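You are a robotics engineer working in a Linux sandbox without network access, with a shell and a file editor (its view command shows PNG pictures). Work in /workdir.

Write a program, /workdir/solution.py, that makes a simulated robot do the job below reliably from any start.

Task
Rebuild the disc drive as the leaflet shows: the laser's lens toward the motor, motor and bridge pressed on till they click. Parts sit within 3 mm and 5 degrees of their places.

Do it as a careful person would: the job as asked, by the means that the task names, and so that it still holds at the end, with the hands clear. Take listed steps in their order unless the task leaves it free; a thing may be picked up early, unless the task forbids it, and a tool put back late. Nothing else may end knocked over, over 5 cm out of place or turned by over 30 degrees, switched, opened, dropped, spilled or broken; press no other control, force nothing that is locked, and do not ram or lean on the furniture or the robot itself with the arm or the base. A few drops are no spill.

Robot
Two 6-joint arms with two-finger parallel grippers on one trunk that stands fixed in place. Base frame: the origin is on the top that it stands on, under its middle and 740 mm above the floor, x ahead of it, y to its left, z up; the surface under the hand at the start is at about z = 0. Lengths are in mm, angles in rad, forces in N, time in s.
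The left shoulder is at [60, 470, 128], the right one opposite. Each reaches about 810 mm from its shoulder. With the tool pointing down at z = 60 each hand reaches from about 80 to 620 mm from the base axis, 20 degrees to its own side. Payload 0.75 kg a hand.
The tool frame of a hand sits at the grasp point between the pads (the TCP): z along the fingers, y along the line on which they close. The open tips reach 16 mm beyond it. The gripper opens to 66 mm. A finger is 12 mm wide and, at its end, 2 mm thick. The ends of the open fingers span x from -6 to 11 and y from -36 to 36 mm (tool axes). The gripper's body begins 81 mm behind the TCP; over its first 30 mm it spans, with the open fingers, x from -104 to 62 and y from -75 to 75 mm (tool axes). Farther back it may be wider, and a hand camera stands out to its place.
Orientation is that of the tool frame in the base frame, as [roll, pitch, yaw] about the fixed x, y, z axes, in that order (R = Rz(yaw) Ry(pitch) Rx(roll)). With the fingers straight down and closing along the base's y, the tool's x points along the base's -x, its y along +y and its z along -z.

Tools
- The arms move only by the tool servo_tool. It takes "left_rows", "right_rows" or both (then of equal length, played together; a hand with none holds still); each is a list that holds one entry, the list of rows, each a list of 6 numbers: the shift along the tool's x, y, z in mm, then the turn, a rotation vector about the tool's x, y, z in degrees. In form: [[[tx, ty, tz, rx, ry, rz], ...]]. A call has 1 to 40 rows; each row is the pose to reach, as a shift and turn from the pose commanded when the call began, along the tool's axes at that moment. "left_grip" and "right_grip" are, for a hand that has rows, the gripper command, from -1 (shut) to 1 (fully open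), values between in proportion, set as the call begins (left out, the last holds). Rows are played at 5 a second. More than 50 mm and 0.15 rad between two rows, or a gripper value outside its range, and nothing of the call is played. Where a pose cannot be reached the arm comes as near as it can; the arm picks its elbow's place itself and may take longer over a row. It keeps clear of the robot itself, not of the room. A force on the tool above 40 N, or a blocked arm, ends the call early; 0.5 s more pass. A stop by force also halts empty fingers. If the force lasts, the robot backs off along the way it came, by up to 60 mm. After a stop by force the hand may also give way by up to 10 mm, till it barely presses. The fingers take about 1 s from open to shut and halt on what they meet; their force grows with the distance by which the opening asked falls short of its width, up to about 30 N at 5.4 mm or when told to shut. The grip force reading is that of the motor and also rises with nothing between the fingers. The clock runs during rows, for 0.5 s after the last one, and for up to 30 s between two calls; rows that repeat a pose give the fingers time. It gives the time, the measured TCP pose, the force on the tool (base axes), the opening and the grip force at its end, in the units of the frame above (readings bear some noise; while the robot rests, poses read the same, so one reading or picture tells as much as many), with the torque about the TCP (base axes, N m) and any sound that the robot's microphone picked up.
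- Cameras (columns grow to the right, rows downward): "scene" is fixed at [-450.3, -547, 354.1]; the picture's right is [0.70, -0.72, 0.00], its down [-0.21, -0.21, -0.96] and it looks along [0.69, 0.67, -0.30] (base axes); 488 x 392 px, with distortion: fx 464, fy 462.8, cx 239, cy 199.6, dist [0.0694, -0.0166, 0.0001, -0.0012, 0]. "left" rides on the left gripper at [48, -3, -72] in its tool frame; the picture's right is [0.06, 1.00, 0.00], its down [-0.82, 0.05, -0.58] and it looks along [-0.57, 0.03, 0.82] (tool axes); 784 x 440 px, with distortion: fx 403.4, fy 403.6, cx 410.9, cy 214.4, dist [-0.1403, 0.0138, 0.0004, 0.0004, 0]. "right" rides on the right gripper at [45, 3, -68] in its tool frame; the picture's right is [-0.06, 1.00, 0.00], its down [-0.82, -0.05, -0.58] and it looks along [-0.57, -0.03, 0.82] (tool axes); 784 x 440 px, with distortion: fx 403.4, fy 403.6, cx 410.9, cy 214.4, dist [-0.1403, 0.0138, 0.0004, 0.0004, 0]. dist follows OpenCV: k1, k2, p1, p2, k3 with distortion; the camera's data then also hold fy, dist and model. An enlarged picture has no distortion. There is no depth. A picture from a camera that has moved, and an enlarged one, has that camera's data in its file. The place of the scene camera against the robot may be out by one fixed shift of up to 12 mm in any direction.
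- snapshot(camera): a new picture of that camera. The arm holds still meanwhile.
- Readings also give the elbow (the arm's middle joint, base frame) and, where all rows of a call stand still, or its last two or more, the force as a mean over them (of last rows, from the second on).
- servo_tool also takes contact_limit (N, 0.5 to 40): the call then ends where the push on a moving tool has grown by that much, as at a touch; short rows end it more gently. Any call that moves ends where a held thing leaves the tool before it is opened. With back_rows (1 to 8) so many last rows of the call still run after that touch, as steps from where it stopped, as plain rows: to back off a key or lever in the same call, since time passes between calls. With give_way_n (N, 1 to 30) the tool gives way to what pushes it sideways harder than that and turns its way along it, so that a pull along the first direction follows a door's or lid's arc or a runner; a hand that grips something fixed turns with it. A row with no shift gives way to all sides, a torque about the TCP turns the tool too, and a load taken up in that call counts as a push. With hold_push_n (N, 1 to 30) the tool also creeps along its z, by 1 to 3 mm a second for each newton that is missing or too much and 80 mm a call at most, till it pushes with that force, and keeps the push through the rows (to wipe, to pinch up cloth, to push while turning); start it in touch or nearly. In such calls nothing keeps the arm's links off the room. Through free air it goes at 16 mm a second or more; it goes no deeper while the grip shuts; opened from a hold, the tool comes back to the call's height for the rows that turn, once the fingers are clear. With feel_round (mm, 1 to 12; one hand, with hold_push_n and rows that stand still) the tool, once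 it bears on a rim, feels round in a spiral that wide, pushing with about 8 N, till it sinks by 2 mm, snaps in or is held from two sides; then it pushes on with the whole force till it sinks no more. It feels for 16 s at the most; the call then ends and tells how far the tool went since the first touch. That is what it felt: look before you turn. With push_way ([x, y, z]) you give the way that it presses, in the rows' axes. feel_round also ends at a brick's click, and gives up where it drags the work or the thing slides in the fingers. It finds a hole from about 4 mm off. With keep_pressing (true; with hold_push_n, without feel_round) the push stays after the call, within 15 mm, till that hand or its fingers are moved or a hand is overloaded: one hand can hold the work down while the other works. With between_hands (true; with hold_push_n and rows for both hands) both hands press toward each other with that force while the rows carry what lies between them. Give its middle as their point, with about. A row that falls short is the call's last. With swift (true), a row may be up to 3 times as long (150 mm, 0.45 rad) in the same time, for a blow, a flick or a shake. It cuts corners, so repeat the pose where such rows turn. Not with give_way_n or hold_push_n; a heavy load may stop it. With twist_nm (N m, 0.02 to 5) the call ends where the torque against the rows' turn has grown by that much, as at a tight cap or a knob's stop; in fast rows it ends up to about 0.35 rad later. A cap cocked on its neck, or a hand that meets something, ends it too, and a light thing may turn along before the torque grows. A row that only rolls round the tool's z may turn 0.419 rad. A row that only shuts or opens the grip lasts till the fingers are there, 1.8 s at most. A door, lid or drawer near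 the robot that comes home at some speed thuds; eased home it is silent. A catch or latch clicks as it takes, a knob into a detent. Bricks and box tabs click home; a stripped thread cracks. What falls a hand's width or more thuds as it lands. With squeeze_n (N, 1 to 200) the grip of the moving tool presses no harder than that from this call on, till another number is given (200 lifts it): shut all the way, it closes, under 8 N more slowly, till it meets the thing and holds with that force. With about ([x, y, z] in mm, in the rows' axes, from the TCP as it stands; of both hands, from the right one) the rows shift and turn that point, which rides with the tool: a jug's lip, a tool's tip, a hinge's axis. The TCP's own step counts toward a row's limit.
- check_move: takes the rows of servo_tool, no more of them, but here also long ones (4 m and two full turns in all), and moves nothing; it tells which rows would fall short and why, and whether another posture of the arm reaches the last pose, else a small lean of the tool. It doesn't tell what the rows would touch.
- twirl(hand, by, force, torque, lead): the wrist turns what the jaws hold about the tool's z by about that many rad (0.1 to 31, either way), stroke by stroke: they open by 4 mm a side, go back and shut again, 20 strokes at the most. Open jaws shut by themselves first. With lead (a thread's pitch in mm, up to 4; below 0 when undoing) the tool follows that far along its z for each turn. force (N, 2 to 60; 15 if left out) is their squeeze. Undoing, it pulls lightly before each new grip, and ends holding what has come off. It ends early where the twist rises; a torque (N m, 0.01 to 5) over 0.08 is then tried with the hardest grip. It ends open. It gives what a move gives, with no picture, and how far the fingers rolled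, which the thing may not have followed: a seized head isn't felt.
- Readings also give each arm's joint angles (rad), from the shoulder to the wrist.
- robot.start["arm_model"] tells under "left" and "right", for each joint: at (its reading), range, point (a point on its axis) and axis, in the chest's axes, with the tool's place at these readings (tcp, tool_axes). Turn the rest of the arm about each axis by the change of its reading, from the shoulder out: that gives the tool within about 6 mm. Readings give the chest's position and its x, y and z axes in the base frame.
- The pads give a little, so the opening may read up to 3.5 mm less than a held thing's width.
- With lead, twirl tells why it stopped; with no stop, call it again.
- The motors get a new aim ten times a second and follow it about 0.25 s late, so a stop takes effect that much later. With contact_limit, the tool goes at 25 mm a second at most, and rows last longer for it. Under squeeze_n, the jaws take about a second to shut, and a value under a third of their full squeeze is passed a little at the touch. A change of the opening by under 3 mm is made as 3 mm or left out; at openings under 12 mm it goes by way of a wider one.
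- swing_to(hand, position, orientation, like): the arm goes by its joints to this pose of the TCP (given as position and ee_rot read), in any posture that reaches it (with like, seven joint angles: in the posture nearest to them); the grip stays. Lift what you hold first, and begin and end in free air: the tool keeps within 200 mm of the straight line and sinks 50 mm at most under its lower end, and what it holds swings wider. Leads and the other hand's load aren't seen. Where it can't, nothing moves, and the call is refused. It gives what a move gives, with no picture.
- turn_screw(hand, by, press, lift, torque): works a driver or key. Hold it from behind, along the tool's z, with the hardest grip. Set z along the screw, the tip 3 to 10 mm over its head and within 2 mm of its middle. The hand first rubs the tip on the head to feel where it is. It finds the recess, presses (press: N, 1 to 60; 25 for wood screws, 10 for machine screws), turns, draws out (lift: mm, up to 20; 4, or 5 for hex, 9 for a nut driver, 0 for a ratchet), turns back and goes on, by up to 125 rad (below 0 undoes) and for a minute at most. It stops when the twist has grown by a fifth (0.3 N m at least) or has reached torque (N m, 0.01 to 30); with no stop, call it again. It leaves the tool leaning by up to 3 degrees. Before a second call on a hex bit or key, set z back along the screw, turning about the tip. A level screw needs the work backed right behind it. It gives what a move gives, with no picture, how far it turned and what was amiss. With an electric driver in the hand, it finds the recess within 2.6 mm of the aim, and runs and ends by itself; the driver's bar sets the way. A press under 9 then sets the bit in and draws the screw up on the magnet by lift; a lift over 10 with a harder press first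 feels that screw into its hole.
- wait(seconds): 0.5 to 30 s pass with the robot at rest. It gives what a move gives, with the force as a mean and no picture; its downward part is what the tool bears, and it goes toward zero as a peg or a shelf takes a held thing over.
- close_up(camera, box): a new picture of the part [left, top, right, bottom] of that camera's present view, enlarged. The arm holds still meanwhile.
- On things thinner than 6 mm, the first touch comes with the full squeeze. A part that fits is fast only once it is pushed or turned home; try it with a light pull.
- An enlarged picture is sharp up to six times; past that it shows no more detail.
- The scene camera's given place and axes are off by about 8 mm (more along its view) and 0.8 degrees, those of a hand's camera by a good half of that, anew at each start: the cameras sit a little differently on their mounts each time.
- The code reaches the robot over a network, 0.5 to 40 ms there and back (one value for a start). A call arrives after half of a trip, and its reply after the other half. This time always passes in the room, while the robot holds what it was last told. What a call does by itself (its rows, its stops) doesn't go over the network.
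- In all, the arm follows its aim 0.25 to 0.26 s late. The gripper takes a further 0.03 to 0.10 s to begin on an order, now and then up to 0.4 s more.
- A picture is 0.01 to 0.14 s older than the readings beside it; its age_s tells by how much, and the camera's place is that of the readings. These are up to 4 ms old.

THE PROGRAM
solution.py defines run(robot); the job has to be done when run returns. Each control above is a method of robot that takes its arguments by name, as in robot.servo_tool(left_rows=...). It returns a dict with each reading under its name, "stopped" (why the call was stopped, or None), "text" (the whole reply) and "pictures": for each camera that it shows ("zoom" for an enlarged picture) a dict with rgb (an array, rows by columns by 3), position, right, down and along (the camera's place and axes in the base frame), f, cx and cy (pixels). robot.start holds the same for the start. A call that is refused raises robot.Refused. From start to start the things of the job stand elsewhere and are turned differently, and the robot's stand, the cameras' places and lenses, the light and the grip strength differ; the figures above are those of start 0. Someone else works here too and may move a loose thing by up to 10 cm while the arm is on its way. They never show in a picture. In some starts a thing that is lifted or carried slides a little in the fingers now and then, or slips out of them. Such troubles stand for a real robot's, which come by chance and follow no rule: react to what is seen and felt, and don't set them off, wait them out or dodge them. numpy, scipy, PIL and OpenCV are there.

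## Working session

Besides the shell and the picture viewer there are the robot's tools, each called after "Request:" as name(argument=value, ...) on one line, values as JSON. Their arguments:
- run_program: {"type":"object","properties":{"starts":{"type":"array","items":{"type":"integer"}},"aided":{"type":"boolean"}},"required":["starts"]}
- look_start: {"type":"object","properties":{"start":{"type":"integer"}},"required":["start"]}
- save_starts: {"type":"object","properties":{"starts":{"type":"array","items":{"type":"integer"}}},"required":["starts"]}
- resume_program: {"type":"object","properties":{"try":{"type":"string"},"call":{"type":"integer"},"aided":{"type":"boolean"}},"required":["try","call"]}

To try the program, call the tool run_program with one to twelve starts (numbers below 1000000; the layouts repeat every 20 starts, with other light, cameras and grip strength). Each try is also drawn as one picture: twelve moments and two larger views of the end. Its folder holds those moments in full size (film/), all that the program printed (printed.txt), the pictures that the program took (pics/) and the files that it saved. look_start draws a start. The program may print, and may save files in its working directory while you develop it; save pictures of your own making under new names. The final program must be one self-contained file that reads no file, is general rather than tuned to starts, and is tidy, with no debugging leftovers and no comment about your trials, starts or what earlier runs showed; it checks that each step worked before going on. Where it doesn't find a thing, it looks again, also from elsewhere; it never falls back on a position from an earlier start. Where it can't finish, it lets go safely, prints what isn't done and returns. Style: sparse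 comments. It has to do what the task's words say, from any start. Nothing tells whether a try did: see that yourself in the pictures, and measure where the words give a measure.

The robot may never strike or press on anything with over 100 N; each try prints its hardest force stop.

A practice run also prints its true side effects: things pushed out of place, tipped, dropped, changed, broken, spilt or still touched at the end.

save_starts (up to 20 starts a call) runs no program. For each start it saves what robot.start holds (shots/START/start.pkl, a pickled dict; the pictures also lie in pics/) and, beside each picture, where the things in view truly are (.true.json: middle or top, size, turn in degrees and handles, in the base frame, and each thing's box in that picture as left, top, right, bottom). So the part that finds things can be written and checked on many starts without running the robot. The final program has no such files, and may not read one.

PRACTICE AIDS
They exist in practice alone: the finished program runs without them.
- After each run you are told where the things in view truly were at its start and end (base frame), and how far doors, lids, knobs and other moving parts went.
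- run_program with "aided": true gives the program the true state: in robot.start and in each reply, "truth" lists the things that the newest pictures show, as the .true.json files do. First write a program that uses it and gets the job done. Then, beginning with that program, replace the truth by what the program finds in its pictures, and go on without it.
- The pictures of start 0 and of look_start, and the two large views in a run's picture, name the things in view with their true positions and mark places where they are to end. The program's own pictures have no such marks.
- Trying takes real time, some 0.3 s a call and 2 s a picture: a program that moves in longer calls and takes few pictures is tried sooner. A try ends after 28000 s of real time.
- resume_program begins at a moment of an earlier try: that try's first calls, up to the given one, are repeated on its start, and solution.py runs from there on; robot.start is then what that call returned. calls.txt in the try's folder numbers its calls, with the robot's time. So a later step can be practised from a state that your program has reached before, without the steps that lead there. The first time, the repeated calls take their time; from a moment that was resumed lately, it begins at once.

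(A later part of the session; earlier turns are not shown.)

Request:
run_program(starts=[4])

```text
start 4: the program ran to its end; ended at 5 s after 401 calls; force stops 0; side effects: none; picture: runs/011_start4/film.png
truly, at the start (base frame, mm): rubber damper middle [225.0, -153.0, 14.0], turned 62.0 degrees; rubber damper middle [162.0, -194.0, 14.0], turned 1.0 degrees; rubber damper middle [146.0, -275.0, 14.0], turned -154.0 degrees; rubber damper middle [175.0, -350.0, 14.0], turned 138.0 degrees; laser deck middle [225.0, 208.0, 22.0], turned -90.0 degrees; laser block middle [265.0, -316.0, 16.0], turned 33.0 degrees; large gear middle [356.0, -222.0, 17.0], turned 100.0 degrees; small gear middle [412.0, -321.0, 17.0], turned -8.0 degrees; disc clamp middle [200.0, 145.0, 19.0], turned 66.0 degrees; spindle motor middle [149.0, -156.0, 18.0], turned -54.0 degrees; clamp bridge middle [360.0, 198.0, 22.0], turned -90.0 degrees; drive leaflet middle [541.0, -65.0, 133.0], turned -91.0 degrees; drive chassis middle [275.0, -22.0, 34.0], turned -90.0 degrees; drive board middle [275.0, -22.0, 8.0], turned -90.0 degrees; yellow cloth middle [349.0, -514.0, 26.0], its own corners [[350.0, -532.0, 1.0], [341.0, -408.0, 1.0], [327.0, -593.0, 15.0], [370.0, -627.0, 1.0]], 20% lying open
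truly, at the end (base frame, mm): rubber damper middle [225.0, -153.0, 14.0], turned 62.0 degrees; rubber damper middle [162.0, -194.0, 14.0], turned 1.0 degrees; rubber damper middle [146.0, -275.0, 14.0], turned -154.0 degrees; rubber damper middle [175.0, -350.0, 14.0], turned 138.0 degrees; laser deck middle [225.0, 208.0, 22.0], turned -90.0 degrees; laser block middle [265.0, -316.0, 16.0], turned 33.0 degrees; large gear middle [356.0, -222.0, 17.0], turned 100.0 degrees; small gear middle [412.0, -321.0, 17.0], turned -8.0 degrees; disc clamp middle [200.0, 145.0, 19.0], turned 66.0 degrees; spindle motor middle [149.0, -156.0, 18.0], turned -54.0 degrees; clamp bridge middle [360.0, 198.0, 22.0], turned -90.0 degrees; yellow cloth middle [349.0, -514.0, 26.0], its own corners [[350.0, -532.0, 1.0], [341.0, -408.0, 1.0], [327.0, -593.0, 15.0], [370.0, -627.0, 1.0]], 20% lying open; drive chassis middle [275.0, -22.0, 34.0], turned -90.0 degrees; drive board middle [275.0, -22.0, 8.0], turned -90.0 degrees; drive leaflet middle [541.0, -65.0, 133.0], turned -91.0 degrees
400
every row is in reach
right hand would fall short: row 4, 5, 6 (row 4: joint 6 at its end (1 is at the shoulder); short by 10.0 mm and 0.681 rad; another posture of the arm reaches the last pose)
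every row is in reach
every row is in reach
calls 402 pics 0 real 52 cpu 1 began 56265
```

```bash
cd /workdir; ls; ls src dev runs; wc -l src/*; cat b.sh; cat dev/build.py; cat dev/logged.py
```

```text
b.sh
dev
pics
runs
shots
solution.py
src
start0
view
dev:
base.py
build.py
bundle.py
ch_fit.pkl
ch_init.pkl
cm.py
data.py
deckv.pkl
fing3.pkl
fit_deck.py
kin.py
lagfit.py
logged.py
mont.py
old
parts.pkl
replay.py
rp.py
stiff.py
survey.py
t1.py
t2.py
t3.py
t4.py
t_arm.py
t_arm2.py
t_chk.py
t_plan.py
t_see.py
t_see2.py
trace.py
v1.pkl

runs:
002_start1
003_start3
004_start3
005_start3
006_start3
006_start8
007_start21
008_start1
008_start4
009_start1
009_start4
010_start1
010_start4
010_start8
011_start4

src:
a_vision.py
b_parts.py
c_arm.py
d_hand.py
e_world.py
f_plan.py
g_job.py
  412 src/a_vision.py
  100 src/b_parts.py
  171 src/c_arm.py
  208 src/d_hand.py
  183 src/e_world.py
  244 src/f_plan.py
  359 src/g_job.py
 1677 total
#!/bin/sh
cd /workdir && python3 dev/build.py $1 src/a_vision.py src/b_parts.py src/c_arm.py src/d_hand.py src/e_world.py src/f_plan.py src/g_job.py
"""build.py [final] files... : joins the modules into solution.py"""
import sys,re
args=sys.argv[1:]; final=args[0]=='final'; args=args[final:]
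out=[]
for f in args:
    s=open(f).read()
    s=re.sub(r'^from [a-z]_\w+ import \*\n+','',s,flags=re.M)
    if final: s=re.sub(r'^.*#dev$\n','',s,flags=re.M)
    out.append(s.strip('\n'))
s='\n\n\n'.join(out)+'\n'
if not final: s+=open('/workdir/dev/logged.py').read()
open('/workdir/solution.py','w').write(s); compile(s,'solution.py','exec'); print(len(s.splitlines()),'lines')


import pickle as _pickle, time as _time, traceback as _tb
class _Logged:
    def __init__(s,robot):
        s._r=robot; s.start=robot.start; s.Refused=robot.Refused; s._log=[('start',{},s._slim(robot.start))]; s._n=0
    def _slim(s,r):
        d={k:v for k,v in r.items() if k!='pictures'}
        d['pictures']={c:{k:v for k,v in p.items() if k!='rgb'} for c,p in r.get('pictures',{}).items()}
        return d
    def __getattr__(s,name):
        def f(**kw):
            r=getattr(s._r,name)(**kw); s._log.append((name,kw,s._slim(r))); return r
        return f
NOTES=[]
_run=run
def run(robot):
    robot=_Logged(robot); t0=_time.time(); c0=_time.process_time()
    global LOG; LOG=robot._log
    try: _run(robot)
    except Exception: print(_tb.format_exc()[-1500:])
    finally:
        _pickle.dump(robot._log,open('log.pkl','wb')); _pickle.dump(NOTES,open('notes.pkl','wb'))
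        print('calls',len(robot._log),'pics',sum(n in('snapshot','close_up') for n,_,_ in robot._log),'real',round(_time.time()-t0),'cpu',round(_time.process_time()-c0),'began',round(t0)%100000)
```

```bash
cd /workdir; cat src/a_vision.py src/b_parts.py
```

```text
import numpy as np
import cv2
from scipy.spatial.transform import Rotation

UP = np.array([0.0, 0.0, 1.0])


# ---------------------------------------------------------------- poses

def pose(R=None, p=(0, 0, 0)):
    T = np.eye(4)
    if R is not None:
        T[:3, :3] = R
    T[:3, 3] = p
    return T


def inv(T):
    return pose(T[:3, :3].T, -T[:3, :3].T @ T[:3, 3])


def rot(vector):
    return cv2.Rodrigues(np.asarray(vector, float))[0]


def rotvec(R):
    v = np.array([R[2, 1] - R[1, 2], R[0, 2] - R[2, 0], R[1, 0] - R[0, 1]]) / 2
    sine = np.sqrt(v @ v)
    return v * np.arctan2(sine, (R[0, 0] + R[1, 1] + R[2, 2] - 1) / 2) / (sine + 1e-15)


def spin(degrees):
    return rot(UP * np.radians(degrees))


def apply(T, P):
    return np.asarray(P, float) @ T[:3, :3].T + T[:3, 3]


def unit(v):
    return v / (np.linalg.norm(v, axis=-1, keepdims=True) + 1e-12)


def moved(T, x):
    """T shifted by x[:3] and turned by x[3:] about its own origin, in the outer axes."""
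    return pose(rot(x[3:]) @ T[:3, :3], T[:3, 3] + x[:3])


def raised(T, dz):
    return pose(T[:3, :3], T[:3, 3] + dz * UP)


def tilt(T):
    return np.degrees(np.arccos(np.clip(T[2, 2], -1, 1)))


def gap(A, B):
    """The x for which moved(B, x) is A."""
    return np.r_[A[:3, 3] - B[:3, 3], rotvec(A[:3, :3] @ B[:3, :3].T)]


def jacobian(f, x, h=1e-4):
    y = f(x)
    return np.array([(f(x + h * e) - y) / h for e in np.eye(len(x))]).T


# ---------------------------------------------------------------- colours

BOARD, TABLE, WHITE, GREY, DARK, YELLOW, BRASS, ORANGE, RED, BLUE, GREEN = range(11)

# Mean and spread of log(R/G), log(B/G) and of the log brightness against the board's.
HUES = np.array([
    [-0.21, 0.13, -0.10, 0.06, 0.06, 0.45], [-0.22, -0.15, -0.55, 0.06, 0.07, 0.45],
    [0.01, -0.04, 0.20, 0.06, 0.08, 0.28], [-0.01, 0.00, -0.50, 0.06, 0.07, 0.30],
    [-0.02, 0.00, -1.45, 0.08, 0.09, 0.45], [0.19, -1.25, -0.10, 0.09, 0.35, 0.45],
    [0.17, -0.55, -0.85, 0.12, 0.22, 0.45], [0.65, -1.10, 0.10, 0.18, 0.38, 0.40],
    [0.95, -0.08, -0.30, 0.30, 0.14, 0.50], [-0.55, 0.52, -0.10, 0.20, 0.14, 0.50],
    [-0.85, -0.45, -0.60, 0.22, 0.12, 0.50]], np.float32)

# What a paint may also look like in shade or glare.
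LOOKS = np.eye(len(HUES), dtype=np.float32)
LOOKS[WHITE, GREY] = 0.6
LOOKS[GREY, [WHITE, DARK]] = 0.7, 0.8
LOOKS[DARK, GREY] = 0.6
LOOKS[YELLOW, BRASS] = 0.5
LOOKS[BRASS, [YELLOW, ORANGE, DARK]] = 0.6, 0.5, 0.4


def chroma(rgb):
    v = np.log(rgb.astype(np.float32) + 6)
    return np.stack([v[..., 0] - v[..., 1], v[..., 2] - v[..., 1], v.max(-1)], -1)


# ---------------------------------------------------------------- shapes

class Shape:
    """Solids, and the edges that they show.

    solids: boxes (x0, x1, y0, y1, z0, z1, paint) and upright cylinders (x, y, radius, z0, z1, paint);
    blanks: solids whose edges are not used; rings: level circles (x, y, radius, z); lines: pairs of points.
    """

    def __init__(self, solids=(), blanks=(), rings=(), lines=(), step=2.0):
        boxes, rounds = ([s for s in list(solids) + list(blanks) if len(s) == n] for n in (7, 6))
        self.boxes = np.array(boxes, float).reshape(-1, 7)[:, :6]
        self.rounds = np.array(rounds, float).reshape(-1, 6)[:, :5]
        self.paint = np.array([s[-1] for s in boxes + rounds], int)
        self.drums = [s[:5] for s in solids if len(s) == 6]
        self.step = step
        self.parts = []
        axes = np.eye(3)
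        for ends in [np.reshape(s[:6], (3, 2)).astype(float) for s in solids if len(s) == 7]:
            for k in range(3):
                i, j = (k + 1) % 3, (k + 2) % 3
                for a in (0, 1):
                    for b in (0, 1):
                        p = axes[i] * ends[i, a] + axes[j] * ends[j, b]
                        self._line(p + axes[k] * ends[k, 0], p + axes[k] * ends[k, 1],
                                   axes[i] * (2 * a - 1), axes[j] * (2 * b - 1))
        for x, y, r, z0, z1 in self.drums:
            self._circle(x, y, r, z1, UP, True)
            self._circle(x, y, r, z0, -UP, True)
        for x, y, r, z in rings:
            self._circle(x, y, r, z, UP if z > 0 else -UP, False)
        for a, b in lines:
            self._line(np.array(a, float), np.array(b, float), UP, -UP)
        self.points, self.tangents, self.face_a, self.face_b = [np.vstack(c) for c in zip(*self.parts)]
        cloud = [self.points]
        for x, y, r, z0, z1 in self.rounds:
            t = np.linspace(0, 2 * np.pi, int(2 * r) + 6, endpoint=False)
            cloud += [np.c_[x + r * np.cos(t), y + r * np.sin(t), z + 0 * t] for z in np.linspace(z0, z1, int((z1 - z0) / 4) + 2)]
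            cloud += [np.c_[x + k * np.cos(t), y + k * np.sin(t), z1 + 0 * t] for k in np.arange(r - 3, 6, -3)]
        self.cloud = np.vstack(cloud)
        self.centre = (self.cloud.min(0) + self.cloud.max(0)) / 2
        self.radius = np.linalg.norm(self.cloud - self.centre, axis=1).max()

    def _spread(self, length, least=1):
        n = max(least, int(length / self.step + 0.37))
        return ((np.arange(n) + 0.5) / n)[:, None]

    def _line(self, a, b, face_a, face_b):
        length = np.linalg.norm(b - a)
        if length > 1.3 * self.step:
            P = a + self._spread(length) * (b - a)
            self.parts.append([P] + [np.tile(v, (len(P), 1)) for v in (unit(b - a), face_a, face_b)])

    def _circle(self, x, y, r, z, face, solid):
        t = 2 * np.pi * self._spread(2 * np.pi * r, 8)
        out = np.hstack([np.cos(t), np.sin(t), 0 * t])
        flat = np.tile(face, (len(t), 1))
        self.parts.append([[x, y, z] + r * out, np.cross(UP, out), flat, out if solid else flat])

    def edges(self, eye):
        """Edge points, their directions, and which of them face the eye."""
        P, D = [self.points], [self.tangents]
        to_eye = unit(eye - self.points)
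        facing = [np.maximum((to_eye * self.face_a).sum(1), (to_eye * self.face_b).sum(1)) > 0.03]
        for x, y, r, z0, z1 in self.drums:
            d = eye[:2] - [x, y]
            half = np.arccos(min(1.0, r / (np.hypot(*d) + 1e-9)))
            z = z0 + self._spread(z1 - z0) * (z1 - z0)
            steep = np.hypot(*d) > r + 0.15 * abs(eye[2] - z1) and z1 - z0 > self.step
            for a in np.arctan2(d[1], d[0]) + np.array([-half, half]):
                P.append([x + r * np.cos(a), y + r * np.sin(a), 0] + z * UP)
                D.append(np.tile(UP, (len(z), 1)))
                facing.append(np.full(len(z), steep))
        return np.vstack(P), np.vstack(D), np.concatenate(facing)

    def _entries(self, P, d, grow=0.0):
        """For each ray P + t d and each solid, grown by so much, the first t >= 0 inside it, or infinity."""
        P, d = P.reshape(-1, 1, 3), d.reshape(-1, 1, 3)
        d = np.where(np.abs(d) < 1e-6, 1e-6, d)
        a = (self.boxes[:, 0::2] - grow - P) / d
        b = (self.boxes[:, 1::2] + grow - P) / d
        near, far = np.minimum(a, b).max(2), np.maximum(a, b).min(2)
        o = P[..., :2] - self.rounds[:, :2]
        a, b = (d[..., :2] ** 2).sum(2), (o * d[..., :2]).sum(2)
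        half = np.sqrt(np.maximum(b * b - a * ((o * o).sum(2) - (self.rounds[:, 2] + grow) ** 2), 0))
        u = (self.rounds[:, 3] - grow - P[..., 2]) / d[..., 2]
        v = (self.rounds[:, 4] + grow - P[..., 2]) / d[..., 2]
        near = np.maximum(np.hstack([near, np.maximum((-b - half) / a, np.minimum(u, v))]), 0)
        far = np.hstack([far, np.minimum((-b + half) / a, np.maximum(u, v))])
        return np.where(near < far, near, np.inf)

    def hides(self, P, eye, grow=-0.08):
        return (self._entries(P, eye - P, grow) < 1).any(1)

    def cast(self, P, d):
        """The paint that each ray meets first (or -1), and how far along."""
        t = self._entries(P, d)
        return np.where(np.isfinite(t).any(1), self.paint[t.argmin(1)], -1), t.min(1)


# ---------------------------------------------------------------- pictures

class Picture:
    def __init__(self, data):
        self.rgb = np.ascontiguousarray(data["rgb"])
        self.height, self.width = self.rgb.shape[:2]
        self.f = float(data["f"])
        self.K = np.array([[self.f, 0, data["cx"]], [0, data.get("fy", self.f), data["cy"]], [0, 0, 1]])
        self.dist = np.array(data.get("dist", np.zeros(5)), float)
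        axes = np.array([data["right"], data["down"], data["along"]], float).T
        self.given = pose(Rotation.from_matrix(axes).as_matrix(), data["position"])
        self.covered = np.zeros((self.height, self.width), bool)
        self.tone = cv2.GaussianBlur(np.sqrt(self.rgb.astype(np.float32) + 20) * 20, (0, 0), 0.7)
        self._slopes = None
        self.cast = np.float32([0, 0, 5.2])

    def project(self, P):
        z = np.maximum(P[..., 2], 1.0)
        x, y = P[..., 0] / z, P[..., 1] / z
        k1, k2, p1, p2 = self.dist[:4]
        r2 = x * x + y * y
        g = 1 + k1 * np.minimum(r2, 2.5) + k2 * np.minimum(r2, 2.5) ** 2
        u = x * g + 2 * p1 * x * y + p2 * (r2 + 2 * x * x)
        v = y * g + p1 * (r2 + 2 * y * y) + 2 * p2 * x * y
        return np.stack([u * self.K[0, 0] + self.K[0, 2], v * self.K[1, 1] + self.K[1, 2]], -1)

    def rays(self, uv):
        uv = np.asarray(uv, float).reshape(-1, 1, 2)
        xy = cv2.undistortPointsIter(uv, self.K, self.dist, None, None, (cv2.TERM_CRITERIA_COUNT, 12, 0))[:, 0]
        return np.c_[xy, np.ones(len(xy))]

    def shows(self, P, margin=3):
        """Which points (camera frame) lie in the picture and not behind the fingers."""
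        uv = self.project(P)
        ok = (P[:, 2] > 20) & (uv > margin).all(1) & (uv < [self.width - 1 - margin, self.height - 1 - margin]).all(1)
        u, v = np.round(uv[ok]).astype(int).T
        ok[ok] = ~self.covered[v, u]
        return ok

    def sample(self, image, uv):
        uv = uv.astype(np.float32)
        return cv2.remap(image, uv[..., 0], uv[..., 1], cv2.INTER_LINEAR, borderMode=cv2.BORDER_REPLICATE)

    def balance(self, cast):
        """Takes the colour cast and the exposure from the board and the table."""
        F = chroma(cv2.blur(self.rgb, (3, 3))[::5, ::5][~self.covered[::5, ::5]])
        self.cast = cast
        for width in (0.11, 0.06):
            offsets = [F - HUES[k, :3] - [0, 0, 0.1] for k in (BOARD, TABLE)]
            near = np.vstack([o[(np.hypot(*(o - self.cast)[:, :2].T) < width) & (o[:, 2] > 4.3)] for o in offsets])
            if len(near) > 300:
                self.cast = np.median(near, axis=0).astype(np.float32)

    def paints(self, P):
        """How well the picture shows each paint at a grid of points (camera frame)."""
        F = chroma(self.sample(self.rgb, self.project(P))) - self.cast
        p = (1 + (((F[..., None, :] - HUES[:, :3]) / HUES[:, 3:]) ** 2).sum(-1) / 6) ** -4.5
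        p /= p.sum(-1, keepdims=True)
        return p @ LOOKS.T * self.shows(P.reshape(-1, 3), 1).reshape(*P.shape[:2], 1)

    def slopes(self):
        """The colour structure tensor (xx, xy, yy)."""
        if self._slopes is None:
            soft = cv2.GaussianBlur(self.tone, (0, 0), 0.6)
            gx, gy = (cv2.Sobel(soft, cv2.CV_32F, *d) / 8 for d in ((1, 0), (0, 1)))
            self._slopes = np.dstack([(gx * gx).sum(2), (gx * gy).sum(2), (gy * gy).sum(2)])
        return self._slopes


class Outline:
    """The edges of a shape that a picture should show, with the shape at T in the camera frame."""

    def __init__(self, picture, shape, T, others=()):
        self.picture = picture
        eye = inv(T)[:3, 3]
        P, D, ok = shape.edges(eye)
        C = apply(T, P)
        ok &= picture.shows(C)
        ok &= np.abs((D * unit(eye - P)).sum(1)) < 0.97
        ok[ok] = ~shape.hides(P[ok], eye)
        for other, at, grow in others:
            back = inv(at)
            ok[ok] = ~other.hides(apply(back, C[ok]), back[:3, 3], grow)
        self.index = np.flatnonzero(ok)
        self.P, self.D = P[ok], D[ok]

    def drawn(self, T):
        """Pixel places and unit normals."""
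        uv = self.picture.project(apply(T, self.P))
        along = unit(self.picture.project(apply(T, self.P + 0.1 * self.D)) - uv)
        return uv, along[:, ::-1] * [-1, 1]

    def seek(self, T, reach, keep=4):
        """Finds the strongest image edges within reach (pixels) across each edge point."""
        pic = self.picture
        uv, normal = self.drawn(T)
        along = normal[:, ::-1] * [-1, 1]
        s = np.arange(-reach - 1.5, reach + 1.6, 0.5)
        line = uv[:, None] + s[None, :, None] * normal[:, None]
        tone = sum(pic.sample(pic.tone, line + k * along[:, None]) for k in (-1.6, 0, 1.6)) / 3
        g = np.linalg.norm(tone[:, 3:] - tone[:, :-3], axis=2) / 1.5
        s = (s[3:] + s[:-3]) / 2
        a, b, c = g[:, :-2], g[:, 1:-1], g[:, 2:]
        strength = np.where((b > a) & (b >= c), b, 0)
        at = s[1:-1] + 0.25 * (a - c) / np.minimum(a - 2 * b + c, -1e-6)
        best = np.argsort(-strength, axis=1)[:, :keep]
        strength, at = np.take_along_axis(strength, best, 1), np.take_along_axis(at, best, 1)
        at = np.where(strength > 0, at, 0)
        self.weight = np.clip((strength - 3.0) / 7.0, 0, 1)
        found = uv[:, None] + at[..., None] * normal[:, None]
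        self.found = pic.rays(found).reshape(len(uv), -1, 3)[..., :2]
        C = apply(T, self.P)
        D = self.D @ T[:3, :3].T
        flat = unit(D[:, :2] - C[:, :2] / C[:, 2:] * D[:, 2:])
        self.normal = flat[:, ::-1] * [-1, 1]

    def misfit(self, T, scale):
        """Residuals (pixels), weights and the Jacobian against moved(T, x)."""
        C = apply(T, self.P)
        xy = C[:, :2] / C[:, 2:]
        f = self.picture.f
        r = f * ((xy[:, None] - self.found) * self.normal[:, None]).sum(2)
        w = self.weight * np.maximum(1 - (r / scale) ** 2, 0) ** 2
        pick = np.argmax(w, axis=1)[:, None]
        r, w = np.take_along_axis(r, pick, 1)[:, 0], np.take_along_axis(w, pick, 1)[:, 0]
        J = f * np.c_[self.normal, -(self.normal * xy).sum(1)] / C[:, 2:]
        return r, w, np.hstack([J, np.cross(C - T[:3, 3], J)])

    def slide(self, T, reach, count=3):
        """The best few shifts (pixels) of the whole outline, with their scores."""
        uv, n = self.drawn(T)
        uv, n = uv[::1 + len(uv) // 350], n[::1 + len(n) // 350]
        stride = 1.0 if reach < 25 else 2.0
        s = np.arange(-reach, reach + 0.1, stride)
        shifts = np.stack(np.meshgrid(s, s), -1).reshape(-1, 2)
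        S = self.picture.sample(self.picture.slopes(), uv[:, None] + shifts[None])
        nx, ny = n[:, :1].astype(np.float32), n[:, 1:].astype(np.float32)
        across = S[..., 0] * nx * nx + 2 * S[..., 1] * nx * ny + S[..., 2] * ny * ny
        total = S[..., 0] + S[..., 2] + 1e-3
        score = (across / (total + 50) * (across / total) ** 3).mean(0).reshape(len(s), len(s))
        peaks = np.flatnonzero(score >= cv2.dilate(score, np.ones((3, 3), np.uint8)))
        peaks = peaks[np.argsort(-score.ravel()[peaks])[:count]]
        return [(shifts[k], score.ravel()[k]) for k in peaks]


class Fit:
    def __init__(self, T, score, count, information):
        self.T, self.score, self.count, self.information = T, score, count, information


NO_FIT = Fit(np.eye(4), 0.0, 0, np.zeros((6, 6)))


def belief(shift, turn):
    """Information matrix for a doubt of so many mm and degrees."""
    return np.diag(1 / np.r_[np.broadcast_to(shift, 3), np.radians(np.broadcast_to(turn, 3))] ** 2)


def turned(information, R):
    both = np.kron(np.eye(2), R[:3, :3])
    return both @ information @ both.T


def match(picture, shape, poses, reach):
    """Slides each pose (camera frame) across the line of sight to where the colours fit best.
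    Gives (score, pose) pairs, the best first."""
    step = min(shape.radius / 9, 4.0)
    centre = apply(poses[0], shape.centre)
    u = unit(np.cross([0, 1, 0], centre))
    v = unit(np.cross(centre, u))
    inner, extra = int(shape.radius / step + 3.5), int(np.ceil(reach / step))
    s = np.arange(-inner - extra, inner + extra + 1) * step
    grid = centre + s[None, :, None] * u + s[:, None, None] * v
    paints = np.unique(shape.paint)
    seen = np.ascontiguousarray(picture.paints(grid)[..., paints], np.float32)
    window = grid[extra:len(s) - extra, extra:len(s) - extra]
    found = []
    for T in poses:
        shift = apply(T, shape.centre) - centre
        paint = shape.cast(inv(T)[:3, 3], (window + shift) @ T[:3, :3])[0].reshape(window.shape[:2])
        rim = (cv2.dilate(np.uint8(paint >= 0), np.ones((5, 5))) > 0) & (paint < 0)
        masks = paint[..., None] == paints
        area = masks.sum((0, 1))
        share = np.sqrt(area) / (np.sqrt(area).sum() + 1e-9)
        kernel = share * (masks / np.maximum(area, 1) - rim[..., None] / max(rim.sum(), 1))
        _, score, _, (i, j) = cv2.minMaxLoc(cv2.matchTemplate(seen, np.float32(kernel), cv2.TM_CCORR))
        found.append((score, pose(T[:3, :3], T[:3, 3] - shift + step * ((i - extra) * u + (j - extra) * v))))
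    return sorted(found, key=lambda pair: -pair[0])


def refine(picture, shape, T, guess, prior, others=(), scales=(5, 3, 1.8)):
    """Pulls the shape's pose onto the picture's edges; prior is the information in the guess."""
    for scale in scales:
        outline = Outline(picture, shape, T, others)
        if len(outline.P) < 12:
            return NO_FIT
        outline.seek(T, scale + 2)
        noise = max(1.0, len(outline.P) / 150) * (scale / 3) ** 2
        for _ in range(5):
            r, w, J = outline.misfit(T, scale)
            H = J.T @ (J * w[:, None]) / noise
            T = moved(T, -np.linalg.solve(H + prior, J.T @ (w * r) / noise + prior @ gap(T, guess)))
    r, w, J = outline.misfit(T, scales[-1])
    return Fit(T, float(w.mean()), len(w), H)


def locate(picture, shape, guess, prior, reach=12, others=(), tries=3):
    """Like refine, for a guess that may be off by reach pixels."""
    outline = Outline(picture, shape, guess, others)
    if len(outline.P) < 12:
        return NO_FIT
    depth = np.median(apply(guess, outline.P)[:, 2])
    best = NO_FIT
    for shift, _ in outline.slide(guess, reach, tries):
        T = moved(guess, np.r_[shift * depth / picture.f, 0, 0, 0, 0])
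        fit = refine(picture, shape, T, guess, prior, others)
        if fit.score > best.score:
            best = fit
    return best
from a_vision import *

# ---------------------------------------------------------------- the drive
# The bench frame lies on the table under the middle of the chassis, x toward the leaflet.
# A part's own frame lies in the middle of its underside, with the bench's axes once it is fitted.

FLOOR, STANDS, DECK_LEVEL, TOWER_TOP = 11.3, 16.0, 23.2, 50.0
POSTS = [(48, 42), (-48, 42), (48, 2), (-48, 2)]
PINS = {"small gear": (-15.5, -46), "large gear": (-46, -46)}
SIDES = (-1, 1)


def span(side, a, b):
    return sorted((side * a, side * b))


def loop(corners):
    return list(zip(corners, corners[1:] + corners[:1]))


def oblong(x0, x1, y0, y1, z):
    return loop([(x0, y0, z), (x1, y0, z), (x1, y1, z), (x0, y1, z)])


def chassis_shape(with_board):
    solids = [(-75, 75, -85, 85, 8, FLOOR, GREY), (73, 75, -85, 85, FLOOR, 20, DARK), (-75, -72, -85, 85, 8, 24, DARK),
              (24, 68, -78, -24, FLOOR, 12.8, GREEN), (48, -58, 9.9, 12.8, 25.5, GREY)]
    rings = []
    for s in SIDES:
        solids += [(-72, 75, *span(s, 83, 85), FLOOR, 20, DARK), (-31.8, -8.2, *span(s, 72.5, 82.9), FLOOR, TOWER_TOP, DARK),
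                   (-20, s * 77.6, 2.4, TOWER_TOP, 57.4, DARK)]
        rings += [(-20, s * 77.6, 1, 59)]
        for t in SIDES:
            solids += [(*span(t, 75.6, 83.7), *span(s, 50, 93.7), 8, 14, DARK), (*span(t, 45, 75.6), *span(s, 85.6, 93.7), 8, 14, DARK)]
    solids += [(x, y, 2.45, FLOOR, 30, GREY) for x, y in POSTS] + [(x, y, 1.9, FLOOR, 23.3, GREY) for x, y in PINS.values()]
    rings += [(x, y, 1, 32) for x, y in POSTS] + [(x, y, 0.8, 25.3) for x, y in PINS.values()]
    if with_board:
        solids += [(-150, 150, -340, 340, 0, 8, BOARD), (-50, 139, 14.5, 8, 15.5, DARK)]
        solids += [(x - 4, x + 4, 195, 265, 8, STANDS, DARK) for x in (-84, -16)] + [(56, 114, y - 4, y + 4, 8, STANDS, DARK) for y in (168, 272)]
    return Shape(solids, rings=rings)


def gear_shape(teeth, root, tip, paint):
    corners = [(spin(360 * k / teeth) @ [r, y, 5]).tolist() for k in range(teeth)
               for r, y in ((root, -1.15), (tip, -0.55), (tip, 0.55), (root, 1.15))]
    return Shape([(0, 0, 7, 5, 17, paint)], [(0, 0, root + 0.5, 0, 4.9, paint)], [(0, 0, 2.45, 16.3)], loop(corners), 0.8)


CHASSIS, BENCH = chassis_shape(False), chassis_shape(True)


class Kind:
    """A sort of part. grips: (direction of closing in degrees, width); tips: fingertip heights to try;
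    period: the turn after which it looks the same (0 if it is round); size: its radius seen from above."""

    def __init__(self, name, shape, size, grips, tips, period=0, count=1, squeeze=200):
        self.name, self.shape, self.size = name, shape, size
        self.grips, self.tips, self.period, self.count, self.squeeze = grips, tips, period, count, squeeze
        self.round = period < 90
        self.large = size > 25


DAMPER = Kind("damper", Shape([(0, 0, 7, 0, 12, YELLOW)], rings=[(0, 0, 3.75, 12), (0, 0, 3.75, 0)], step=0.8),
              8, [(0, 14)], (3.5, 5.5), count=4, squeeze=12)
SMALL_GEAR = Kind("small gear", gear_shape(18, 10.5, 12.5, RED), 12, [(0, 14)], (8.5, 10.5), period=20)
LARGE_GEAR = Kind("large gear", gear_shape(30, 17, 19, WHITE), 18, [(0, 14)], (8.5, 10.5), period=12)
DECK = Kind("deck", Shape(
    [(-56, 56, -28, 28, 0, 3.75, DARK), (10.5, 39.8, -19.6, 19.6, 3.75, 8.8, DARK), (-20, 0, 16.6, 3.75, 8.8, DARK)]
    + [(-38, 40, *span(s, 25.7, 28), 3.75, 10.6, DARK) for s in SIDES],
    [(0, 44, *span(s, 20.3, 23.8), 5, 9, DARK) for s in SIDES],
    [(s * 48, t * 20, 3.1, 3.75) for s in SIDES for t in SIDES] + [(-20, 0, 14.8, 8.8)],
    oblong(12.2, 38, -18, 18, 8.8), 1.5), 28, [(90, 56)], (1.0, 3.5), period=360)
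MOTOR = Kind("motor", Shape([(0, 0, 12.7, 0, 13.9, BRASS), (0, 0, 13.5, 13.9, 16.9, DARK), (0, 0, 7.25, 16.9, 18.9, DARK)], step=1),
             14, [(0, 27)], (8.0, 10.0))
LASER = Kind("laser block", Shape(
    [(-11, 11, -16, 16, 0, 14.3, GREY)], [(2.9, 10.6, -13.35, 13.35, 14.3, 14.6, ORANGE), (-5.1, 0, 4.5, 14.3, 15.2, BLUE)],
    [(-5.1, 0, 4.6, 15.3)], oblong(2.9, 10.6, -13.35, 13.35, 14.7), 1), 15, [(0, 22), (90, 32)], (7.5, 9.0), period=360)
BRIDGE = Kind("bridge", Shape(
    [(-20, 20, -85, 85, 0, 6.1, BLUE)] + [(*span(s, 17.8, 20), -68, 68, 6.1, 10.6, BLUE) for s in SIDES],
    rings=[(0, 22, 11.75, 6.1), (0, 77.5, 2.9, 6.1), (0, -77.5, 2.9, 6.1)], step=1.5), 26, [(0, 40)], (1.0, 3.5), period=360)
CLAMP = Kind("disc clamp", Shape(
    [(0, 0, 11, 0, 5.9, WHITE), (0, 0, 15, 5.9, 8.3, WHITE), (0, 0, 8.8, 8.3, 19.7, WHITE)], [(0, 0, 6, 19.7, 20.5, DARK)],
    [(0, 0, 6, 20.6)], step=1), 15, [(0, 17.6)], (11.5, 13.5))
KINDS = [DAMPER, SMALL_GEAR, LARGE_GEAR, DECK, MOTOR, LASER, BRIDGE, CLAMP]


class Seat:
    """Where a part goes. depth: how far it sinks from first touch; clicks: it has to be pressed home."""

    def __init__(self, kind, place, depth, clicks=False):
        self.kind, self.T, self.depth, self.clicks = kind, pose(p=place), depth, clicks
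        self.part = None


def leaflet_steps():
    return [Seat(DAMPER, (x, y, FLOOR), 20.7) for x, y in POSTS] + [
        Seat(SMALL_GEAR, (*PINS["small gear"], FLOOR), 14), Seat(LARGE_GEAR, (*PINS["large gear"], FLOOR), 14),
        Seat(DECK, (0, 22, DECK_LEVEL), 9), Seat(MOTOR, (-20, 22, DECK_LEVEL + 3.75), 5, clicks=True),
        Seat(LASER, (25, 22, DECK_LEVEL + 3.75), 5), Seat(BRIDGE, (-20, 0, TOWER_TOP), 9, clicks=True),
        Seat(CLAMP, (-20, 22, TOWER_TOP + 0.2), 6)]
```

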